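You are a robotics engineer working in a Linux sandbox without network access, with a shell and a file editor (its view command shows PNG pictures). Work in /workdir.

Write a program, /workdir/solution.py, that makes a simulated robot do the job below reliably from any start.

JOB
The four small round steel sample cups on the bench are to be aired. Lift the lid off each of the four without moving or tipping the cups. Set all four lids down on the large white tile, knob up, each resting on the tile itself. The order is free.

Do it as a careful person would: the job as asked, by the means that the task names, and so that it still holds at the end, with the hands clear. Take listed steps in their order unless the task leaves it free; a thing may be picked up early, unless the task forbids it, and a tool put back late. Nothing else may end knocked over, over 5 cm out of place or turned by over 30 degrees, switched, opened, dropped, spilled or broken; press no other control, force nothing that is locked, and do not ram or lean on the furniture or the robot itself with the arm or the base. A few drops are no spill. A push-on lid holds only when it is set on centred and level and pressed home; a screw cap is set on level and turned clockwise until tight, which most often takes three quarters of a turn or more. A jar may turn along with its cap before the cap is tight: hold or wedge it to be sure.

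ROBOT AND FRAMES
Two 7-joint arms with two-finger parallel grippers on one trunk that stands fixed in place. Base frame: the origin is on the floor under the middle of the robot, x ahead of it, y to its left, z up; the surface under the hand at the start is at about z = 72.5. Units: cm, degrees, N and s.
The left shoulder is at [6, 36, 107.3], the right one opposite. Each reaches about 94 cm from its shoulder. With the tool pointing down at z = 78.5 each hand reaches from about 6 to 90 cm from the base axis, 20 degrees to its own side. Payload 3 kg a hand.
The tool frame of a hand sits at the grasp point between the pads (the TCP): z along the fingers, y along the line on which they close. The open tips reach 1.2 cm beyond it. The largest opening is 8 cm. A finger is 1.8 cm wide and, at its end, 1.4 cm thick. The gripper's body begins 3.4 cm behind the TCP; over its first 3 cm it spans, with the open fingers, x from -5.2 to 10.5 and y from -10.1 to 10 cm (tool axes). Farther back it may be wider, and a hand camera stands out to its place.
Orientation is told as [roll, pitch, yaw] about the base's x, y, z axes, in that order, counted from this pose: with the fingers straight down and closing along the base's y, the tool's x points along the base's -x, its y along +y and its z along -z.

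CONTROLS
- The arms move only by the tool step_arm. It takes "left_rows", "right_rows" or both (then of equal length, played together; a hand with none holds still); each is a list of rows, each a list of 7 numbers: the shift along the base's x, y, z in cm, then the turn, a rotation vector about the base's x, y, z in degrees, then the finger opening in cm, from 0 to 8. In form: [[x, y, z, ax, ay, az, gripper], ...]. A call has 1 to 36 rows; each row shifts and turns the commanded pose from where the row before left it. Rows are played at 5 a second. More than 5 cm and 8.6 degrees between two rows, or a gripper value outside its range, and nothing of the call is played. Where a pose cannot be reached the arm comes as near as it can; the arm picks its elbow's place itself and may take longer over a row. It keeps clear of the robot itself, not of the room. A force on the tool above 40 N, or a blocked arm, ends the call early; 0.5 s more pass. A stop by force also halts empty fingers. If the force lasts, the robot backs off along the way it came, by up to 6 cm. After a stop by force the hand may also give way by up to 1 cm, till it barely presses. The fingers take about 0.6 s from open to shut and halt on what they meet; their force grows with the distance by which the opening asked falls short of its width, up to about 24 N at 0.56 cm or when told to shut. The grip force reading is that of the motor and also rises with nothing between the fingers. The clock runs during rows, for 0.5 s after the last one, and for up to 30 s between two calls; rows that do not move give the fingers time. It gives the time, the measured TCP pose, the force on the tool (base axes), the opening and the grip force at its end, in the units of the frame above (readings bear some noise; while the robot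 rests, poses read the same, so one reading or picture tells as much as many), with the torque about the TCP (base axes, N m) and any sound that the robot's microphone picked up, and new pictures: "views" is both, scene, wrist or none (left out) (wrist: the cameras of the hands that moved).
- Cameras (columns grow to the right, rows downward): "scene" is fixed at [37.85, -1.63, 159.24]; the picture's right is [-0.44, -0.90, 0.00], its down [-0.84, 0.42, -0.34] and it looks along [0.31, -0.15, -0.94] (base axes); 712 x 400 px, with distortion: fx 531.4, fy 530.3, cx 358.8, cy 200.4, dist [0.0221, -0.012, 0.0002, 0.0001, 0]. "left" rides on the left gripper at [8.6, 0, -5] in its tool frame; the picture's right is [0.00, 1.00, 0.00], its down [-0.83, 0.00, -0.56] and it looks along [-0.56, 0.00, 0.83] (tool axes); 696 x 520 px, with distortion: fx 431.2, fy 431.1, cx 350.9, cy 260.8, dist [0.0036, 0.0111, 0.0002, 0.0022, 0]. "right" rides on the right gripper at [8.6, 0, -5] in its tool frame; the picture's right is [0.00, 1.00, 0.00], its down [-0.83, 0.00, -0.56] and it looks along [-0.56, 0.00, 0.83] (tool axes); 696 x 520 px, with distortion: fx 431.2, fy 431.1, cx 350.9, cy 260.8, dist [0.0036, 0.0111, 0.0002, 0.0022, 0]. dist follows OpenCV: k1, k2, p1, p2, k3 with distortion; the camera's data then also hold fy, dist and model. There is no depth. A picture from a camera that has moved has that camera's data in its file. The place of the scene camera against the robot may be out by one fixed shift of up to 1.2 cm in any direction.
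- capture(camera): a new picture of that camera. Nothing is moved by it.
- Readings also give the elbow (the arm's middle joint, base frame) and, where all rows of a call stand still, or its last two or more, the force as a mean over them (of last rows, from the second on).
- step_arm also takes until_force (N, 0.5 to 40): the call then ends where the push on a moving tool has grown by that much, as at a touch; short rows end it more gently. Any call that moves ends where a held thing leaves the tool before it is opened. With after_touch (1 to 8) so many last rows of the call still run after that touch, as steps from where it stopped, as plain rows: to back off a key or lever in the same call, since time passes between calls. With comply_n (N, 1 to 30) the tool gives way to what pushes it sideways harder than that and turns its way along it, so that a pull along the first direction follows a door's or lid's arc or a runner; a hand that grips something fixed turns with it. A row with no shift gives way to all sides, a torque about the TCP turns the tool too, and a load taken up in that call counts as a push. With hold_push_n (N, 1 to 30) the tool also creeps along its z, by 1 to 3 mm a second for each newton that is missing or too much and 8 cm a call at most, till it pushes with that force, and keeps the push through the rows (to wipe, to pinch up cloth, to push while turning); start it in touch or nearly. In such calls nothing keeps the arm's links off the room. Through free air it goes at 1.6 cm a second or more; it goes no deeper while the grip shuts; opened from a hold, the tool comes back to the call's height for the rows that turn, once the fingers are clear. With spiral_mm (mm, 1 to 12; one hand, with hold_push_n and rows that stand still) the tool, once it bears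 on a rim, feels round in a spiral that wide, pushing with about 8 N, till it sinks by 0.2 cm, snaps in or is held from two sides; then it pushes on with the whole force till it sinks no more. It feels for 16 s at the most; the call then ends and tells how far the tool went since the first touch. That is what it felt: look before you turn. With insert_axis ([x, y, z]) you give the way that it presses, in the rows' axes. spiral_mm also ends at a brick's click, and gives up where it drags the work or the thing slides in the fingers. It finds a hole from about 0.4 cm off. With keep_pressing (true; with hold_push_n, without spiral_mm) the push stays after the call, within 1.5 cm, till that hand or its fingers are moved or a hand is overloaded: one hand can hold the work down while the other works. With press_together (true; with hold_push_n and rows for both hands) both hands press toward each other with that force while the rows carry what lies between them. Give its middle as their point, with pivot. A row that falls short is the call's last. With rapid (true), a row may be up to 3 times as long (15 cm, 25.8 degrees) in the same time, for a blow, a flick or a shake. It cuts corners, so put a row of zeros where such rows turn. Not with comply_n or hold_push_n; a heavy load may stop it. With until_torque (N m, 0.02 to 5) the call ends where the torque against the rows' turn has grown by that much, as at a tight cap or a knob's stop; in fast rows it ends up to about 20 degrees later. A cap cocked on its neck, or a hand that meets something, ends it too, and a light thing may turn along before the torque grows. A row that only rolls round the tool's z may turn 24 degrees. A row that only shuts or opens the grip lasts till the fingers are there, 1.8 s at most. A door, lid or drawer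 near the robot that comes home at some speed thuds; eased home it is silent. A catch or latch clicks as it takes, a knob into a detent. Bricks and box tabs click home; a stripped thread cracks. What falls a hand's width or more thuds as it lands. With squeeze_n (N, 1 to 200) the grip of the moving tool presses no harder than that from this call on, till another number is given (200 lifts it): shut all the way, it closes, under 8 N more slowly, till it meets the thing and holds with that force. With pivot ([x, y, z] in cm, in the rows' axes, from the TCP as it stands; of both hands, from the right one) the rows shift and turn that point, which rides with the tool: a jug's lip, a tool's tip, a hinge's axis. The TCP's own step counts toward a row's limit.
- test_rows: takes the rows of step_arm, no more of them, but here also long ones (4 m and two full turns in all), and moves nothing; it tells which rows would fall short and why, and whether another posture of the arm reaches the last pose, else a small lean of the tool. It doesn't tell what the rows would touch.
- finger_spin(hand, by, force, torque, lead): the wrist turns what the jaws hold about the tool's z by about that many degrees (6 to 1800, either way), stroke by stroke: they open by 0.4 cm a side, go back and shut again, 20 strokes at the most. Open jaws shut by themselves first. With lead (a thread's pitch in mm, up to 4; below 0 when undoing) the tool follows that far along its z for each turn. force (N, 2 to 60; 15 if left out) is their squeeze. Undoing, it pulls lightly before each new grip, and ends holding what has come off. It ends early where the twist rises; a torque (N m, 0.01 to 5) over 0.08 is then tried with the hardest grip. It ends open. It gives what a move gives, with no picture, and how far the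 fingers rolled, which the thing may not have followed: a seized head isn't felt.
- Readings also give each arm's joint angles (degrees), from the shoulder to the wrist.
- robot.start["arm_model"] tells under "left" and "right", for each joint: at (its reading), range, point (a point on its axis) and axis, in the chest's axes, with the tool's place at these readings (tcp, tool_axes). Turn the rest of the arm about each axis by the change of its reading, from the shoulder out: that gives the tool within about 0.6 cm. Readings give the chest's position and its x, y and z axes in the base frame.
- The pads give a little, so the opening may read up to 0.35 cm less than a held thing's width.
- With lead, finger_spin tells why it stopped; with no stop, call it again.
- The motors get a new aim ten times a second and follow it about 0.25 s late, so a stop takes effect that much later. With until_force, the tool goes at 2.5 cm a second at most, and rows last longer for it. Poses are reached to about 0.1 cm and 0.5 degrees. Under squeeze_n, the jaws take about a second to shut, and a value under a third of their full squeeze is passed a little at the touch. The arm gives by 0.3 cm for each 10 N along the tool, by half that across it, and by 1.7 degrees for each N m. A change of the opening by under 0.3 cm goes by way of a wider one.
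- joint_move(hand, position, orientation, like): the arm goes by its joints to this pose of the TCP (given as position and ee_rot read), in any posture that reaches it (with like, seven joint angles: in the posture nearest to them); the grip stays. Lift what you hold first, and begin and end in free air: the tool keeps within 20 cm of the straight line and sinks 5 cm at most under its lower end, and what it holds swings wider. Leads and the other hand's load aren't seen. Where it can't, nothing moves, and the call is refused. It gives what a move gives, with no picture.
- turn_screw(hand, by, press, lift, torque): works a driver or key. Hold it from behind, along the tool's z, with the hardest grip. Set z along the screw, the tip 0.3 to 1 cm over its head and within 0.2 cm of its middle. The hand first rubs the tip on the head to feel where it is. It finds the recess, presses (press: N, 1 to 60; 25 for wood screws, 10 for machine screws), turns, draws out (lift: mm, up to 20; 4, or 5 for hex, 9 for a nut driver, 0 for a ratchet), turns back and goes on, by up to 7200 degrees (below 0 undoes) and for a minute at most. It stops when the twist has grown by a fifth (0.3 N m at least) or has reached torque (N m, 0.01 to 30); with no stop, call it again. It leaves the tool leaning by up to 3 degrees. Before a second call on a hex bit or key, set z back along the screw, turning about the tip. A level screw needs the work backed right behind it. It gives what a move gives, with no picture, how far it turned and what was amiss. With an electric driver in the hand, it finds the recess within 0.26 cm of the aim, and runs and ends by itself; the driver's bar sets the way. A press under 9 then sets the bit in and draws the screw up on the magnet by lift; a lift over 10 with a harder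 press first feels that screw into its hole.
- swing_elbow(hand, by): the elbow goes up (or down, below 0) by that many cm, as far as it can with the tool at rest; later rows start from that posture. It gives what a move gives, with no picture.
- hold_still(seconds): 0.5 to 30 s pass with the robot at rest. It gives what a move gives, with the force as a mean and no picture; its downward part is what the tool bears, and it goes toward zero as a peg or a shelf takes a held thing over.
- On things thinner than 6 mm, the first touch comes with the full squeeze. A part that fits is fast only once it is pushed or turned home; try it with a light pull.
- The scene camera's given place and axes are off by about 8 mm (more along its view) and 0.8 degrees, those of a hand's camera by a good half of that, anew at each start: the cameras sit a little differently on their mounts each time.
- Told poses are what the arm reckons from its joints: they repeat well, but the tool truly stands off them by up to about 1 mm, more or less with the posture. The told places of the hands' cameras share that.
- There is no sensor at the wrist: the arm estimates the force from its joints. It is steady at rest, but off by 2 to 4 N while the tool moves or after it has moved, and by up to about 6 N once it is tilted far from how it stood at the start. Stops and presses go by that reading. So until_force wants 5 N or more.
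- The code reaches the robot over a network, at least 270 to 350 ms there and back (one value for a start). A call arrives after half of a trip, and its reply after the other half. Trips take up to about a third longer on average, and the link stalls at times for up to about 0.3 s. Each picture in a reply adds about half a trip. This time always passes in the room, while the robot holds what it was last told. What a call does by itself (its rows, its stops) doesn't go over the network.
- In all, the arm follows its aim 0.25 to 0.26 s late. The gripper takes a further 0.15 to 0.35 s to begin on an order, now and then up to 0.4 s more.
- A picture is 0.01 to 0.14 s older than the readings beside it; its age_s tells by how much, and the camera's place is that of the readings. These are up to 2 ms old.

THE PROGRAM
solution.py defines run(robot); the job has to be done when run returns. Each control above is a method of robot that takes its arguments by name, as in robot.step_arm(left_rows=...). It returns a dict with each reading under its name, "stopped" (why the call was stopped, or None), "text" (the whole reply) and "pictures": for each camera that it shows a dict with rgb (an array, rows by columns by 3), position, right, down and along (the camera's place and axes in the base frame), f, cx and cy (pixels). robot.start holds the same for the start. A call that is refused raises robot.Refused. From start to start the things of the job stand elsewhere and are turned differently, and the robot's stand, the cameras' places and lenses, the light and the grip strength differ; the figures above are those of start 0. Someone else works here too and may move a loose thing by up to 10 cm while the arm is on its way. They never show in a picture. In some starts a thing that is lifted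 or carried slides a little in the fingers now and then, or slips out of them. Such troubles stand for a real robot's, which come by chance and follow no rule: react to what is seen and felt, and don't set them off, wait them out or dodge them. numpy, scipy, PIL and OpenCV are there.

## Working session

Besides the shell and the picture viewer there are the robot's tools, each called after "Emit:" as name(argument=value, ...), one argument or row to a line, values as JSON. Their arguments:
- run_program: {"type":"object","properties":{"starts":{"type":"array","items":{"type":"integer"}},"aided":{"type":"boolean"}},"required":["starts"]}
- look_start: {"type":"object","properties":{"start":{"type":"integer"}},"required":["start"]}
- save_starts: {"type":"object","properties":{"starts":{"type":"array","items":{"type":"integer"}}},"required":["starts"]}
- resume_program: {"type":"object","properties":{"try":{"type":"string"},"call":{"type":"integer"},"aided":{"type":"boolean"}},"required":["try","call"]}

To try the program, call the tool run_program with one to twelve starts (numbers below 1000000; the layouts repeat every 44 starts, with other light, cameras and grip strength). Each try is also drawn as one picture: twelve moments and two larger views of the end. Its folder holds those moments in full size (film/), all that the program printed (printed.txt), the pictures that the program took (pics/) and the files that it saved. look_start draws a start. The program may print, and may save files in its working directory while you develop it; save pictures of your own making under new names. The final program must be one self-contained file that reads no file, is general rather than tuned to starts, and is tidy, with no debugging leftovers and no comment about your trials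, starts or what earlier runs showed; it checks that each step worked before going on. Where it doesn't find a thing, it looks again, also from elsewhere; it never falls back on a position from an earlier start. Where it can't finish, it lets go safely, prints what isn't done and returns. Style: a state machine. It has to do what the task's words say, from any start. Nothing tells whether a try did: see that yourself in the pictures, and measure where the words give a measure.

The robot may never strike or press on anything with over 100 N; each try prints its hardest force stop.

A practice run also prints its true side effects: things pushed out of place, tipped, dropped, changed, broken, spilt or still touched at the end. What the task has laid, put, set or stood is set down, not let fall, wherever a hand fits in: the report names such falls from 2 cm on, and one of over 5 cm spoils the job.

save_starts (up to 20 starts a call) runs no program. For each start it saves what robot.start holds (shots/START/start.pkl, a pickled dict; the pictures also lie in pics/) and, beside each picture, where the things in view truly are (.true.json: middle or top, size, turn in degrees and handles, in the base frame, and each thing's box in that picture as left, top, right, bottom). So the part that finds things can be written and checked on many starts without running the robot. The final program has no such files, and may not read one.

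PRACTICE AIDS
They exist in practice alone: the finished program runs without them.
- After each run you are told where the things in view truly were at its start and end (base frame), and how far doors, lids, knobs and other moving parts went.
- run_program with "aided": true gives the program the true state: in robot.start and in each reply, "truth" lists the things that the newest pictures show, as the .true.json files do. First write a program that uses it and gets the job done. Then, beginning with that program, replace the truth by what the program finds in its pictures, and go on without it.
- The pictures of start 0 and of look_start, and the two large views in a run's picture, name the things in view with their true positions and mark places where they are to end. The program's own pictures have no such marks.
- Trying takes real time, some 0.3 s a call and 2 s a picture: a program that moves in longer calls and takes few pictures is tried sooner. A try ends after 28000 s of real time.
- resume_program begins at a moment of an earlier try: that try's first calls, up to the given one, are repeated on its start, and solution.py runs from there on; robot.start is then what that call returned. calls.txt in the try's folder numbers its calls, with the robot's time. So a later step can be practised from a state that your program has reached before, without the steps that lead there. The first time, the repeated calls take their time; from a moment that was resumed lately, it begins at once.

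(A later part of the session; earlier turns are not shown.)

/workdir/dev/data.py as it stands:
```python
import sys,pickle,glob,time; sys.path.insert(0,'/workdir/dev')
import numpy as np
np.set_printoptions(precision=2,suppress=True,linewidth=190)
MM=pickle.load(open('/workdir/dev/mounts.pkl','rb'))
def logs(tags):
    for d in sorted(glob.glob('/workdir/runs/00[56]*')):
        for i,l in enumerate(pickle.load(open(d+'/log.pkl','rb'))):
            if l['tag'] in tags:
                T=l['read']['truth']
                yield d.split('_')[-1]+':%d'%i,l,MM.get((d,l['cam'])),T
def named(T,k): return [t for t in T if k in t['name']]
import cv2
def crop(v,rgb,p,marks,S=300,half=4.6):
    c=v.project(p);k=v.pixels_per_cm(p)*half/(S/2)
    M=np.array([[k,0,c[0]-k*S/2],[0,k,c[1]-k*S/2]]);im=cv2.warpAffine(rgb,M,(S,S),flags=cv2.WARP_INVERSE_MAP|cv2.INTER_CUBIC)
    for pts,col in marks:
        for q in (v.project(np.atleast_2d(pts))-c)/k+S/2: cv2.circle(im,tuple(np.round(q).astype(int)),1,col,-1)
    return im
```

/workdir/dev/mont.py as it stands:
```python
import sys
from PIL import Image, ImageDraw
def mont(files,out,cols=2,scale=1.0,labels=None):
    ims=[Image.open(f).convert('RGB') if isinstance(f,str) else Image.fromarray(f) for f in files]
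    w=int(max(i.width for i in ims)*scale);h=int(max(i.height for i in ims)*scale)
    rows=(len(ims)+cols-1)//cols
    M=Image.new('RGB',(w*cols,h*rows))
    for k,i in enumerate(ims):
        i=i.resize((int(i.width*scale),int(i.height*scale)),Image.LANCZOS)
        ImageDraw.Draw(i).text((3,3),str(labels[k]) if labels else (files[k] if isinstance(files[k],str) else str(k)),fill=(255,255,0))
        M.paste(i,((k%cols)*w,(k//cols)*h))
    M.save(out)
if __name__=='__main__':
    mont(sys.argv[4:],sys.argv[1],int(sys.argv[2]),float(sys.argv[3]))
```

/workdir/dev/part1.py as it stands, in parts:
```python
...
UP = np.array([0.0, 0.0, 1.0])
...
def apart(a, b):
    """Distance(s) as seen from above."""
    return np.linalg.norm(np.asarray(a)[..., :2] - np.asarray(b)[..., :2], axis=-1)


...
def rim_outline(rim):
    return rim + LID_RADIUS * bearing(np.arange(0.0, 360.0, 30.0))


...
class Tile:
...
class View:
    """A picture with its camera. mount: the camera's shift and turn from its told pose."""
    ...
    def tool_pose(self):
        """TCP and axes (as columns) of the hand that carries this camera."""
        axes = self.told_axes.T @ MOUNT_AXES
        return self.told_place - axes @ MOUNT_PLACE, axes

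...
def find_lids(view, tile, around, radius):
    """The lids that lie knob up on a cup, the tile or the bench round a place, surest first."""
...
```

Emit:
run_program(
  starts=[0,1,2,3,5,17,42,11],
  aided=true,
)

```text
start 0: the program ran to its end; ended at 138 s after 82 calls; force stops 0; side effects: none; picture: runs/015_start0/film.png
truly, at the start (base frame, cm): domed cup lid middle [70.8, 7.8, 77.6], turned -90.0 degrees; large white tile middle [57.4, -28.1, 72.8], turned -90.0 degrees; domed cup lid middle [70.9, 0.8, 77.6], turned -67.0 degrees; domed cup lid middle [71.4, -12.9, 77.6], turned -21.0 degrees; flat cup lid middle [71.5, -26.3, 77.6], turned 25.0 degrees; steel sample cup middle [71.5, -26.3, 74.6], turned 25.0 degrees; bath mains switch middle [74.9, -16.4, 81.3], turned to 0.0 degrees (shut 0.0, open 90.0); amber rubber tube middle [64.8, 22.1, 72.9]; steel sample cup middle [70.8, 7.8, 74.6], turned -90.0 degrees; bath temperature dial middle [74.5, -3.5, 81.3], turned to 0.0 degrees (shut 0.0, open 260.0); steel sample cup middle [71.4, -12.9, 74.6], turned -21.0 degrees; steel sample cup middle [70.9, 0.8, 74.6], turned -67.0 degrees; knobbed hole cap middle [84.8, 3.2, 95.6], turned -89.0 degrees; pipette plunger middle [72.8, 16.5, 73.8], slid to -0.0 (shut 0.0, open 1.2); wide steel ring middle [84.8, 3.2, 95.0], turned -89.0 degrees; narrow steel ring middle [84.8, 3.2, 95.0], turned -89.0 degrees
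truly, at the end (base frame, cm): domed cup lid middle [69.5, 7.8, 77.9], turned -90.0 degrees; large white tile middle [57.4, -28.1, 72.8], turned -90.0 degrees; domed cup lid middle [66.1, -31.2, 74.0], turned -69.0 degrees; domed cup lid middle [58.2, -20.7, 74.6], turned -23.0 degrees; flat cup lid middle [56.1, -24.8, 74.3], turned 24.0 degrees; bath mains switch middle [74.9, -16.4, 81.3], turned to 0.0 degrees (shut 0.0, open 90.0); knobbed hole cap middle [85.2, -19.5, 95.6], turned -89.0 degrees; wide steel ring middle [85.2, -19.5, 95.0], turned -89.0 degrees; narrow steel ring middle [85.2, -19.5, 95.0], turned -89.0 degrees; knobbed hole cap middle [85.0, -8.2, 95.6], turned -89.0 degrees; wide steel ring middle [85.0, -8.2, 95.0], turned -89.0 degrees; narrow steel ring middle [85.0, -8.2, 95.0], turned -89.0 degrees; bath temperature dial middle [74.5, -3.5, 81.3], turned to 0.0 degrees (shut 0.0, open 260.0); steel sample cup middle [71.5, -26.3, 74.6], turned 25.0 degrees; steel sample cup middle [71.4, -12.9, 74.6], turned -21.0 degrees; green vial box middle [90.7, -14.9, 100.8], turned -124.0 degrees
truly, parts that move: bath mains switch turns from 0 (shut) to 90 (open) degrees: 0 at the start, 0 to 0 on the way, 0 at the end; bath temperature dial turns from 0 (shut) to 260 (open) degrees: 0 at the start, 0 to 0 on the way, 0 at the end; pipette plunger slides from 0 (shut) to 12 (open) mm: -0 at the start, -0 to -0 on the way, -0 at the end; hot plate dial turns from 0 (shut) to 270 (open) degrees: 0 at the start, 0 to 0 on the way, 0 at the end
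good [ 55.9 -24.6  73.1]
onlid [ 58.1 -21.   73.1]
edge [ 65.2 -31.3  73.1]
cup [69.6  7.8 76.6]
domed cup lid [69.5, 7.8, 77.9] 2 [76.5, 79.3]
domed cup lid [66.1, -31.2, 74.0] 8 [72.2, 75.9]
domed cup lid [58.2, -20.7, 74.6] 8 [72.9, 76.4]
flat cup lid [56.1, -24.8, 74.3] 0 [73.1, 75.6]

start 1: the program ran to its end; ended at 148 s after 82 calls; force stops 0; side effects: none; picture: runs/015_start1/film.png
truly, at the start (base frame, cm): domed cup lid middle [65.8, 7.8, 77.6], turned -90.0 degrees; large white tile middle [52.5, -25.3, 72.8], turned -95.0 degrees; domed cup lid middle [65.9, 0.8, 77.6], turned -67.0 degrees; domed cup lid middle [66.4, -12.9, 77.6], turned -21.0 degrees; flat cup lid middle [66.5, -26.3, 77.6], turned 25.0 degrees; pipette plunger middle [67.8, 16.5, 73.8], slid to -0.0 (shut 0.0, open 1.2); amber rubber tube middle [59.8, 22.1, 72.9]; steel sample cup middle [65.8, 7.8, 74.6], turned -90.0 degrees; pipette middle [79.6, 18.8, 73.3], turned 15.0 degrees; bagged buffer salt bottle middle [70.3, 32.2, 75.8], turned -88.0 degrees; narrow steel ring middle [79.8, 3.2, 95.0], turned -89.0 degrees; wide steel ring middle [79.8, 3.2, 95.0], turned -89.0 degrees; knobbed hole cap middle [79.8, 3.2, 95.6], turned -89.0 degrees; steel sample cup middle [65.9, 0.8, 74.6], turned -67.0 degrees; bath temperature dial middle [69.5, -3.5, 81.3], turned to 0.0 degrees (shut 0.0, open 260.0); white carrier bag middle [86.8, 28.8, 81.4]
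truly, at the end (base frame, cm): domed cup lid middle [61.4, 8.5, 75.7], turned -87.0 degrees; large white tile middle [52.5, -25.3, 72.8], turned -95.0 degrees; domed cup lid middle [60.5, -34.5, 73.9], turned -67.0 degrees; domed cup lid middle [47.1, -32.0, 74.6], turned -24.0 degrees; flat cup lid middle [50.7, -28.5, 74.3], turned 25.0 degrees; bath mains switch middle [69.9, -16.4, 81.3], turned to 0.0 degrees (shut 0.0, open 90.0); steel sample cup middle [66.5, -26.3, 74.6], turned 25.0 degrees; knobbed hole cap middle [80.2, -19.5, 95.6], turned -89.0 degrees; wide steel ring middle [80.2, -19.5, 95.0], turned -89.0 degrees; narrow steel ring middle [80.2, -19.5, 95.0], turned -89.0 degrees; black vial cap middle [82.8, -15.4, 100.3], turned -60.0 degrees; steel sample cup middle [66.4, -12.9, 74.6], turned -21.0 degrees; knobbed hole cap middle [80.0, -8.2, 95.6], turned -89.0 degrees; wide steel ring middle [80.0, -8.2, 95.0], turned -89.0 degrees; narrow steel ring middle [80.0, -8.2, 95.0], turned -89.0 degrees; vial box lid middle [85.7, -14.9, 106.8], turned to -0.0 degrees (shut 0.0, open 160.0)
truly, parts that move: pipette plunger slides from 0 (shut) to 12 (open) mm: -0 at the start, -0 to -0 on the way, -0 at the end; bath temperature dial turns from 0 (shut) to 260 (open) degrees: 0 at the start, 0 to 0 on the way, 0 at the end; bath mains switch turns from 0 (shut) to 90 (open) degrees: 0 at the start, 0 to 0 on the way, 0 at the end; vial box lid turns from 0 (shut) to 160 (open) degrees: -0 at the start, -0 to -0 on the way, -0 at the end; hot plate dial turns from 0 (shut) to 270 (open) degrees: 0 at the start, 0 to 0 on the way, 0 at the end
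good [ 50.8 -28.6  73.1]
onlid [ 48.1 -31.6  73.1]
edge [ 59.7 -34.2  73.1]
cup [62.6  7.6 76.6]
domed cup lid [61.4, 8.5, 75.7] 77 [71.6, 79.8]
domed cup lid [60.5, -34.5, 73.9] 4 [72.4, 75.4]
domed cup lid [47.1, -32.0, 74.6] 7 [72.8, 76.4]
flat cup lid [50.7, -28.5, 74.3] 0 [73.1, 75.6]

start 2: the program ran to its end; ended at 140 s after 82 calls; force stops 0; side effects: none; picture: runs/015_start2/film.png
truly, at the start (base frame, cm): domed cup lid middle [65.8, 12.8, 77.6], turned -90.0 degrees; large white tile middle [49.5, -15.2, 72.8], turned -87.0 degrees; domed cup lid middle [65.9, 5.8, 77.6], turned -67.0 degrees; domed cup lid middle [66.4, -7.9, 77.6], turned -21.0 degrees; flat cup lid middle [66.5, -21.3, 77.6], turned 25.0 degrees; knobbed hole cap middle [79.8, 8.2, 95.6], turned -89.0 degrees; wide steel ring middle [79.8, 8.2, 95.0], turned -89.0 degrees; narrow steel ring middle [79.8, 8.2, 95.0], turned -89.0 degrees; steel sample cup middle [65.8, 12.8, 74.6], turned -90.0 degrees; bath temperature dial middle [69.5, 1.5, 81.3], turned to 0.0 degrees (shut 0.0, open 260.0); pipette plunger middle [67.8, 21.5, 73.8], slid to -0.0 (shut 0.0, open 1.2); steel sample cup middle [65.9, 5.8, 74.6], turned -67.0 degrees; amber rubber tube middle [59.8, 27.1, 72.9]; steel sample cup middle [66.5, -21.3, 74.6], turned 25.0 degrees; pipette middle [79.6, 23.8, 73.3], turned 15.0 degrees; knobbed hole cap middle [80.0, -3.2, 95.6], turned -89.0 degrees
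truly, at the end (base frame, cm): domed cup lid middle [58.7, -3.4, 74.2], turned -88.0 degrees; large white tile middle [49.5, -15.2, 72.8], turned -87.0 degrees; domed cup lid middle [58.8, -7.9, 73.9], turned -64.0 degrees; domed cup lid middle [44.3, -8.4, 74.6], turned -22.0 degrees; flat cup lid middle [47.5, -11.9, 74.3], turned 25.0 degrees; bath mains switch middle [69.9, -11.4, 81.3], turned to 0.0 degrees (shut 0.0, open 90.0); bath temperature dial middle [69.5, 1.5, 81.3], turned to 0.0 degrees (shut 0.0, open 260.0); steel sample cup middle [66.4, -7.9, 74.6], turned -21.0 degrees; knobbed hole cap middle [80.0, -3.2, 95.6], turned -89.0 degrees; wide steel ring middle [80.0, -3.2, 95.0], turned -89.0 degrees; narrow steel ring middle [80.0, -3.2, 95.0], turned -89.0 degrees; knobbed hole cap middle [80.2, -14.5, 95.6], turned -89.0 degrees; wide steel ring middle [80.2, -14.5, 95.0], turned -89.0 degrees; narrow steel ring middle [80.2, -14.5, 95.0], turned -89.0 degrees; steel sample cup middle [66.5, -21.3, 74.6], turned 25.0 degrees; steel sample cup middle [65.9, 5.8, 74.6], turned -67.0 degrees
truly, parts that move: bath temperature dial turns from 0 (shut) to 260 (open) degrees: 0 at the start, 0 to 0 on the way, 0 at the end; pipette plunger slides from 0 (shut) to 12 (open) mm: -0 at the start, -0 to -0 on the way, -0 at the end; bath mains switch turns from 0 (shut) to 90 (open) degrees: 0 at the start, 0 to 0 on the way, 0 at the end; vial box lid turns from 0 (shut) to 160 (open) degrees: -0 at the start, -0 to -0 on the way, -0 at the end
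good [ 47.5 -11.9  73.1]
onlid [44.4 -8.7 73.1]
edge [ 56.8 -19.1  73.1]
edge [56.9 -6.1 73.1]
domed cup lid [58.7, -3.4, 74.2] 13 [72.3, 76.1]
domed cup lid [58.8, -7.9, 73.9] 3 [72.4, 75.4]
domed cup lid [44.3, -8.4, 74.6] 8 [72.8, 76.4]
flat cup lid [47.5, -11.9, 74.3] 0 [73.1, 75.6]

start 3: the program ran to its end; ended at 105 s after 63 calls; force stops 0; side effects: none; picture: runs/015_start3/film.png
truly, at the start (base frame, cm): domed cup lid middle [75.8, 7.8, 77.6], turned -90.0 degrees; large white tile middle [60.6, -17.0, 72.8], turned 75.0 degrees; domed cup lid middle [75.9, 0.8, 77.6], turned -67.0 degrees; domed cup lid middle [76.4, -12.9, 77.6], turned -21.0 degrees; flat cup lid middle [76.5, -26.3, 77.6], turned 25.0 degrees; amber rubber tube middle [69.8, 22.1, 72.9]; steel sample cup middle [75.8, 7.8, 74.6], turned -90.0 degrees; pipette plunger middle [77.8, 16.5, 73.8], slid to -0.0 (shut 0.0, open 1.2); knobbed hole cap middle [89.8, 3.2, 95.6], turned -89.0 degrees; wide steel ring middle [89.8, 3.2, 95.0], turned -89.0 degrees; narrow steel ring middle [89.8, 3.2, 95.0], turned -89.0 degrees; bath temperature dial middle [79.5, -3.5, 81.3], turned to 0.0 degrees (shut 0.0, open 260.0); steel sample cup middle [75.9, 0.8, 74.6], turned -67.0 degrees; pipette middle [89.6, 18.8, 73.3], turned 15.0 degrees; bagged buffer salt bottle middle [80.3, 32.2, 75.8], turned -88.0 degrees; knobbed hole cap middle [90.0, -8.2, 95.6], turned -89.0 degrees
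truly, at the end (base frame, cm): domed cup lid middle [75.8, 7.8, 77.6], turned -90.0 degrees; large white tile middle [60.6, -17.0, 72.8], turned 75.0 degrees; domed cup lid middle [66.6, -25.5, 74.1], turned -70.0 degrees; domed cup lid middle [63.4, -10.4, 74.6], turned -20.0 degrees; flat cup lid middle [59.8, -13.5, 74.3], turned 24.0 degrees; knobbed hole cap middle [90.0, -8.2, 95.6], turned -89.0 degrees; wide steel ring middle [90.0, -8.2, 95.0], turned -89.0 degrees; narrow steel ring middle [90.0, -8.2, 95.0], turned -89.0 degrees; bath temperature dial middle [79.5, -3.5, 81.3], turned to 0.0 degrees (shut 0.0, open 260.0); bath mains switch middle [79.9, -16.4, 81.3], turned to 0.0 degrees (shut 0.0, open 90.0); knobbed hole cap middle [90.2, -19.5, 95.6], turned -89.0 degrees; wide steel ring middle [90.2, -19.5, 95.0], turned -89.0 degrees; narrow steel ring middle [90.2, -19.5, 95.0], turned -89.0 degrees; knobbed hole cap middle [89.8, 3.2, 95.6], turned -89.0 degrees; wide steel ring middle [89.8, 3.2, 95.0], turned -89.0 degrees; narrow steel ring middle [89.8, 3.2, 95.0], turned -89.0 degrees
truly, parts that move: pipette plunger slides from 0 (shut) to 12 (open) mm: -0 at the start, -0 to -0 on the way, -0 at the end; bath temperature dial turns from 0 (shut) to 260 (open) degrees: 0 at the start, 0 to 0 on the way, 0 at the end; bath mains switch turns from 0 (shut) to 90 (open) degrees: 0 at the start, 0 to 0 on the way, 0 at the end; vial box lid turns from 0 (shut) to 160 (open) degrees: -0 at the start, -0 to -0 on the way, -0 at the end
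good [ 59.8 -13.5  73.1]
onlid [ 62.9 -11.   73.1]
edge [ 65.3 -24.9  73.1]
skip cup
domed cup lid [75.8, 7.8, 77.6] 0 [76.3, 78.8]
domed cup lid [66.6, -25.5, 74.1] 10 [72.1, 76.1]
domed cup lid [63.4, -10.4, 74.6] 8 [72.8, 76.5]
flat cup lid [59.8, -13.5, 74.3] 0 [73.1, 75.6]

start 5: the program ran to its end; ended at 113 s after 64 calls; force stops 0; side effects: none; picture: runs/015_start5/film.png
truly, at the start (base frame, cm): domed cup lid middle [65.8, 22.8, 77.6], turned -90.0 degrees; large white tile middle [50.4, 4.4, 72.8], turned 71.0 degrees; domed cup lid middle [65.9, 15.8, 77.6], turned -67.0 degrees; domed cup lid middle [66.4, 2.1, 77.6], turned -21.0 degrees; flat cup lid middle [66.5, -11.3, 77.6], turned 25.0 degrees; knobbed hole cap middle [79.8, 18.2, 95.6], turned -89.0 degrees; wide steel ring middle [79.8, 18.2, 95.0], turned -89.0 degrees; narrow steel ring middle [79.8, 18.2, 95.0], turned -89.0 degrees; bath temperature dial middle [69.5, 11.5, 81.3], turned to 0.0 degrees (shut 0.0, open 260.0); steel sample cup middle [65.8, 22.8, 74.6], turned -90.0 degrees; pipette plunger middle [67.8, 31.5, 73.8], slid to -0.0 (shut 0.0, open 1.2); wide steel ring middle [80.0, 6.8, 95.0], turned -89.0 degrees; narrow steel ring middle [80.0, 6.8, 95.0], turned -89.0 degrees; bath mains switch middle [69.9, -1.4, 81.3], turned to 0.0 degrees (shut 0.0, open 90.0); steel sample cup middle [66.5, -11.3, 74.6], turned 25.0 degrees; wide steel ring middle [80.2, -4.5, 95.0], turned -89.0 degrees
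truly, at the end (base frame, cm): domed cup lid middle [65.8, 22.8, 77.6], turned -90.0 degrees; large white tile middle [50.4, 4.4, 72.8], turned 71.0 degrees; flat cup lid middle [60.1, 6.7, 74.1], turned 21.0 degrees; wide steel ring middle [80.0, 6.8, 95.0], turned -89.0 degrees; narrow steel ring middle [80.0, 6.8, 95.0], turned -89.0 degrees; knobbed hole cap middle [79.8, 18.2, 95.6], turned -89.0 degrees; wide steel ring middle [79.8, 18.2, 95.0], turned -89.0 degrees; narrow steel ring middle [79.8, 18.2, 95.0], turned -89.0 degrees; wide steel ring middle [80.2, -4.5, 95.0], turned -89.0 degrees; bath mains switch middle [69.9, -1.4, 81.3], turned to 0.0 degrees (shut 0.0, open 90.0); six-hole bath cover middle [85.9, 6.9, 94.0], turned -89.0 degrees; steel sample cup middle [66.4, 2.1, 74.6], turned -21.0 degrees; steel sample cup middle [65.9, 15.8, 74.6], turned -67.0 degrees; water bath middle [84.6, 7.4, 82.7], turned -88.0 degrees; steel sample cup middle [65.8, 22.8, 74.6], turned -90.0 degrees; steel sample cup middle [66.5, -11.3, 74.6], turned 25.0 degrees
truly, parts that move: bath temperature dial turns from 0 (shut) to 260 (open) degrees: 0 at the start, 0 to 0 on the way, 0 at the end; pipette plunger slides from 0 (shut) to 12 (open) mm: -0 at the start, -0 to -0 on the way, -0 at the end; bath mains switch turns from 0 (shut) to 90 (open) degrees: 0 at the start, 0 to 0 on the way, 0 at the end
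good [47.6  1.6 73.1]
onlid [44.1  1.5 73.1]
edge [59.   7.2 73.1]
skip edge
domed cup lid [65.8, 22.8, 77.6] 0 [76.3, 78.8]
domed cup lid [47.7, 1.4, 74.3] 0 [73.1, 75.6]
domed cup lid [41.4, 3.3, 74.1] 10 [72.1, 76.0]
flat cup lid [60.1, 6.7, 74.1] 9 [72.2, 76.0]

start 17: the program ran to its end; ended at 137 s after 78 calls; force stops 0; side effects: none; picture: runs/015_start17/film.png
truly, at the start (base frame, cm): domed cup lid middle [75.8, 22.8, 77.6], turned -90.0 degrees; large white tile middle [58.8, -6.8, 72.8], turned 87.0 degrees; domed cup lid middle [75.9, 15.8, 77.6], turned -67.0 degrees; domed cup lid middle [76.4, 2.1, 77.6], turned -21.0 degrees; flat cup lid middle [76.5, -11.3, 77.6], turned 25.0 degrees; steel sample cup middle [75.8, 22.8, 74.6], turned -90.0 degrees; amber rubber tube middle [69.8, 37.1, 72.9]; bath temperature dial middle [79.5, 11.5, 81.3], turned to 0.0 degrees (shut 0.0, open 260.0); steel sample cup middle [75.9, 15.8, 74.6], turned -67.0 degrees; pipette plunger middle [77.8, 31.5, 73.8], slid to -0.0 (shut 0.0, open 1.2); narrow steel ring middle [89.8, 18.2, 95.0], turned -89.0 degrees; wide steel ring middle [89.8, 18.2, 95.0], turned -89.0 degrees; knobbed hole cap middle [89.8, 18.2, 95.6], turned -89.0 degrees; bath mains switch middle [79.9, -1.4, 81.3], turned to 0.0 degrees (shut 0.0, open 90.0); steel sample cup middle [76.5, -11.3, 74.6], turned 25.0 degrees; knobbed hole cap middle [90.2, -4.5, 95.6], turned -89.0 degrees
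truly, at the end (base frame, cm): domed cup lid middle [56.1, 0.0, 75.3], turned -87.0 degrees; large white tile middle [58.8, -6.8, 72.8], turned 87.0 degrees; domed cup lid middle [67.3, -13.1, 74.0], turned -61.0 degrees; domed cup lid middle [74.7, 2.0, 77.9], turned -21.0 degrees; flat cup lid middle [57.4, -3.3, 74.3], turned 25.0 degrees; knobbed hole cap middle [90.2, -4.5, 95.6], turned -89.0 degrees; wide steel ring middle [90.2, -4.5, 95.0], turned -89.0 degrees; narrow steel ring middle [90.2, -4.5, 95.0], turned -89.0 degrees; bath mains switch middle [79.9, -1.4, 81.3], turned to 0.0 degrees (shut 0.0, open 90.0); steel sample cup middle [76.5, -11.3, 74.6], turned 25.0 degrees; knobbed hole cap middle [90.0, 6.8, 95.6], turned -89.0 degrees; wide steel ring middle [90.0, 6.8, 95.0], turned -89.0 degrees; narrow steel ring middle [90.0, 6.8, 95.0], turned -89.0 degrees; vial box lid middle [95.7, 0.1, 106.8], turned to -0.0 degrees (shut 0.0, open 160.0); green vial box middle [95.7, 0.1, 100.8], turned -124.0 degrees; black vial cap middle [94.8, 3.1, 100.3], turned -90.0 degrees
truly, parts that move: bath temperature dial turns from 0 (shut) to 260 (open) degrees: 0 at the start, 0 to 0 on the way, 0 at the end; pipette plunger slides from 0 (shut) to 12 (open) mm: -0 at the start, -0 to -0 on the way, -0 at the end; bath mains switch turns from 0 (shut) to 90 (open) degrees: 0 at the start, 0 to 0 on the way, 0 at the end; vial box lid turns from 0 (shut) to 160 (open) degrees: -0 at the start, -0 to -0 on the way, -0 at the end
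good [57.4 -3.1 73.1]
onlid [56.6 -0.9 73.1]
edge [ 66.  -13.2  73.1]
cup [75.   2.1 76.6]
domed cup lid [56.1, 0.0, 75.3] 25 [72.5, 78.1]
domed cup lid [67.3, -13.1, 74.0] 8 [72.2, 75.9]
domed cup lid [74.7, 2.0, 77.9] 0 [76.6, 79.1]
flat cup lid [57.4, -3.3, 74.3] 0 [73.1, 75.6]

start 42: the program ran to its end; ended at 131 s after 67 calls; force stops 0; side effects: cup lid on the floor; cup lid was dropped, not set down; picture: runs/015_start42/film.png
truly, at the start (base frame, cm): domed cup lid middle [70.8, 17.8, 77.6], turned -90.0 degrees; large white tile middle [53.2, -16.5, 72.8], turned 118.0 degrees; domed cup lid middle [70.9, 10.8, 77.6], turned -67.0 degrees; domed cup lid middle [71.4, -2.9, 77.6], turned -21.0 degrees; flat cup lid middle [71.5, -16.3, 77.6], turned 25.0 degrees; steel sample cup middle [70.8, 17.8, 74.6], turned -90.0 degrees; bath temperature dial middle [74.5, 6.5, 81.3], turned to 0.0 degrees (shut 0.0, open 260.0); pipette plunger middle [72.8, 26.5, 73.8], slid to -0.0 (shut 0.0, open 1.2); steel sample cup middle [71.5, -16.3, 74.6], turned 25.0 degrees; steel sample cup middle [70.9, 10.8, 74.6], turned -67.0 degrees; amber rubber tube middle [64.8, 32.1, 72.9]; bath mains switch middle [74.9, -6.4, 81.3], turned to 0.0 degrees (shut 0.0, open 90.0); pipette middle [84.6, 28.8, 73.3], turned 15.0 degrees; narrow steel ring middle [85.0, 1.8, 95.0], turned -89.0 degrees; wide steel ring middle [85.0, 1.8, 95.0], turned -89.0 degrees; knobbed hole cap middle [85.0, 1.8, 95.6], turned -89.0 degrees
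truly, at the end (base frame, cm): domed cup lid middle [70.8, 17.8, 77.6], turned -90.0 degrees; large white tile middle [53.2, -16.5, 72.8], turned 118.0 degrees; domed cup lid middle [65.2, -21.7, 74.1], turned -72.0 degrees; domed cup lid middle [39.9, -11.7, 1.3], turned -113.0 degrees; flat cup lid middle [50.2, -14.1, 74.3], turned 25.0 degrees
truly, parts that move: bath temperature dial turns from 0 (shut) to 260 (open) degrees: 0 at the start, 0 to 0 on the way, 0 at the end; pipette plunger slides from 0 (shut) to 12 (open) mm: -0 at the start, -0 to -0 on the way, -0 at the end; bath mains switch turns from 0 (shut) to 90 (open) degrees: 0 at the start, 0 to 0 on the way, 0 at the end; hot plate dial turns from 0 (shut) to 270 (open) degrees: 0 at the start, 0 to 0 on the way, 0 at the end; vial box lid turns from 0 (shut) to 160 (open) degrees: -0 at the start, -0 to -0 on the way, -0 at the end
good [ 50.  -14.2  73.1]
onlid [ 45.7 -15.4  73.1]
edge [ 64.9 -21.6  73.1]
skip cup
domed cup lid [70.8, 17.8, 77.6] 0 [76.3, 78.8]
domed cup lid [65.2, -21.7, 74.1] 9 [72.3, 75.9]
domed cup lid [39.9, -11.7, 1.3] 143 [-2.2, 4.9]
flat cup lid [50.2, -14.1, 74.3] 0 [73.1, 75.6]

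start 11: the program ran to its end; ended at 150 s after 83 calls; force stops 0; side effects: none; picture: runs/015_start11/film.png
truly, at the start (base frame, cm): domed cup lid middle [75.8, 7.8, 77.6], turned -90.0 degrees; large white tile middle [59.6, -24.4, 72.8], turned 63.0 degrees; domed cup lid middle [75.9, 0.8, 77.6], turned -67.0 degrees; domed cup lid middle [76.4, -12.9, 77.6], turned -21.0 degrees; flat cup lid middle [76.5, -26.3, 77.6], turned 25.0 degrees; amber rubber tube middle [59.1, 65.7, 72.9]; black vial cap middle [67.1, 50.9, 77.0], turned -90.0 degrees; black vial cap middle [66.0, 46.7, 77.0], turned -50.0 degrees; glass sample vial middle [67.1, 50.9, 75.0], turned -90.0 degrees; glass sample vial middle [66.0, 46.7, 75.0], turned -50.0 degrees; bath mains switch middle [79.9, -16.4, 81.3], turned to 0.0 degrees (shut 0.0, open 90.0); steel sample cup middle [76.5, -26.3, 74.6], turned 25.0 degrees; steel sample cup middle [76.4, -12.9, 74.6], turned -21.0 degrees; bath temperature dial middle [79.5, -3.5, 81.3], turned to 0.0 degrees (shut 0.0, open 260.0)
truly, at the end (base frame, cm): domed cup lid middle [65.9, -24.0, 74.7], turned -90.0 degrees; large white tile middle [59.6, -24.4, 72.8], turned 63.0 degrees; domed cup lid middle [70.2, -21.9, 74.1], turned -61.0 degrees; domed cup lid middle [54.3, -28.9, 75.3], turned -26.0 degrees; flat cup lid middle [56.9, -26.9, 74.3], turned 26.0 degrees; bath mains switch middle [79.9, -16.4, 81.3], turned to 0.0 degrees (shut 0.0, open 90.0); steel sample cup middle [76.5, -26.3, 74.6], turned 25.0 degrees; steel sample cup middle [76.4, -12.9, 74.6], turned -21.0 degrees; bath temperature dial middle [79.5, -3.5, 81.3], turned to 0.0 degrees (shut 0.0, open 260.0); wide steel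 ring middle [90.0, -8.2, 95.0], turned -89.0 degrees; narrow steel ring middle [90.0, -8.2, 95.0], turned -89.0 degrees
truly, parts that move: bath mains switch turns from 0 (shut) to 90 (open) degrees: 0 at the start, 0 to 0 on the way, 0 at the end; bath temperature dial turns from 0 (shut) to 260 (open) degrees: 0 at the start, 0 to 0 on the way, 0 at the end; pipette plunger slides from 0 (shut) to 12 (open) mm: -0 at the start, -0 to -0 on the way, -0 at the end; hot plate dial turns from 0 (shut) to 270 (open) degrees: 0 at the start, 0 to 0 on the way, 0 at the end
good [ 56.8 -26.9  73.1]
onlid [ 55.4 -27.9  73.1]
edge [ 69.7 -22.2  73.1]
edge [ 65.2 -31.4  73.1]
domed cup lid [65.9, -24.0, 74.7] 9 [72.8, 76.6]
domed cup lid [70.2, -21.9, 74.1] 9 [72.2, 76.0]
domed cup lid [54.3, -28.9, 75.3] 26 [72.4, 78.2]
flat cup lid [56.9, -26.9, 74.3] 0 [73.1, 75.6]
```

```bash
cd /workdir/dev && cat > tilted.py <<'EOF'
from replay import *
from data import crop
from mont import mont
def tcases(pat='015'):
    for d in sorted(glob.glob('/workdir/runs/'+pat+'*')):
        for i,l in enumerate(pickle.load(open(d+'/log.pkl','rb'))):
            v=View(l['pic'],l['mount']);tile=Tile(*l['tile'])
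            yield d.split('start')[-1]+':%d'%i,l,v,tile,[t for t in l['truth'] if 'cup lid' in t['name']]
if __name__=='__main__':
    ims=[];lab=[]
    for n,l,v,tile,L in tcases():
        if n.endswith((':1',':2',':3')):continue
        F=find_lids(v,tile,v.tool_pose()[0],34 if l['tag']=='survey' else 10)
        for t in L:
            if t['tilt']<2 and t['centre'][2]!=77.9 or (l['target'] and apart(l['target']['centre'],t['centre'])>1):continue
            c=np.array(t['centre'])-UP
            f=min(F,key=lambda q:apart(q,c)) if F else c+99
            print(n,l['tag'],t['name'][:4],t['centre'],t['tilt'],(f-c) if apart(f,c)<5 else None)
            if l['tag']!='near' and c[2]>50: ims.append(crop(v,l['pic']['rgb'],c,[(rim_outline(f),(255,0,0))],S=210,half=5.5));lab.append('%s %d'%(n,t['tilt']))
    mont(ims,'m1.png',8,labels=lab)
EOF
python tilted.py | grep -v near
```

```text
0:0 survey dome [69.5, 7.8, 77.9] 2 None
0:0 survey dome [66.1, -31.2, 74.0] 8 None
0:0 survey dome [58.2, -20.7, 74.6] 8 [-0.01 -0.2  -0.23]
0:4 aim dome [69.5, 7.8, 77.9] 2 [ 0.37 -0.07 -0.33]
0:6 aim dome [66.1, -31.2, 74.0] 8 [-0.09 -0.04 -0.23]
0:8 aim dome [58.2, -20.7, 74.6] 8 [ 0.04 -0.17 -0.23]
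1:0 survey dome [61.4, 8.5, 75.7] 77 None
1:0 survey dome [60.5, -34.5, 73.9] 4 [ 0.3  -0.01 -0.13]
1:0 survey dome [47.1, -32.0, 74.6] 7 [ 0.45  0.23 -0.23]
1:4 aim dome [61.4, 8.5, 75.7] 77 None
1:6 aim dome [60.5, -34.5, 73.9] 4 [ 0.16 -0.11 -0.13]
1:8 aim dome [47.1, -32.0, 74.6] 7 [ 0.23 -0.07 -0.23]
11:0 survey dome [65.9, -24.0, 74.7] 9 [-0.48  0.6  -0.33]
11:0 survey dome [70.2, -21.9, 74.1] 9 [-0.42  0.47 -0.33]
11:0 survey dome [54.3, -28.9, 75.3] 26 None
11:4 aim dome [65.9, -24.0, 74.7] 9 [-0.48  0.33 -0.33]
11:6 aim dome [70.2, -21.9, 74.1] 9 None
11:8 aim dome [54.3, -28.9, 75.3] 26 None
17:0 survey dome [56.1, 0.0, 75.3] 25 [ 0.36 -0.56 -0.93]
17:0 survey dome [67.3, -13.1, 74.0] 8 [-0.37 -0.24 -0.23]
17:0 survey dome [74.7, 2.0, 77.9] 0 [ 0.51  0.11 -0.33]
17:4 aim dome [56.1, 0.0, 75.3] 25 [ 1.97 -0.91 -0.93]
17:6 aim dome [67.3, -13.1, 74.0] 8 [-0.11  0.01 -0.23]
2:0 survey dome [58.7, -3.4, 74.2] 13 None
2:0 survey dome [58.8, -7.9, 73.9] 3 None
2:0 survey dome [44.3, -8.4, 74.6] 8 [-0.14 -0.19 -0.23]
2:4 aim dome [58.7, -3.4, 74.2] 13 None
2:6 aim dome [58.8, -7.9, 73.9] 3 None
2:8 aim dome [44.3, -8.4, 74.6] 8 [ 0.04 -0.12 -0.23]
3:0 survey dome [66.6, -25.5, 74.1] 10 [-0.88 -0.51 -0.33]
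3:0 survey dome [63.4, -10.4, 74.6] 8 [-0.36 -0.5  -0.23]
3:4 aim dome [66.6, -25.5, 74.1] 10 [-0.51 -0.15 -0.33]
3:6 aim dome [63.4, -10.4, 74.6] 8 [ 0.11 -0.34 -0.23]
42:0 survey dome [65.2, -21.7, 74.1] 9 [-0.83 -0.38 -0.33]
42:0 survey dome [39.9, -11.7, 1.3] 143 None
42:4 aim dome [65.2, -21.7, 74.1] 9 [-0.5  -0.02 -0.33]
42:6 aim dome [39.9, -11.7, 1.3] 143 None
5:0 survey dome [41.4, 3.3, 74.1] 10 None
5:0 survey flat [60.1, 6.7, 74.1] 9 [-0.22  0.06 -0.33]
5:4 aim dome [41.4, 3.3, 74.1] 10 [ 0.14  0.1  -0.33]
5:6 aim flat [60.1, 6.7, 74.1] 9 [ 0.4  -0.07 -0.33]
```

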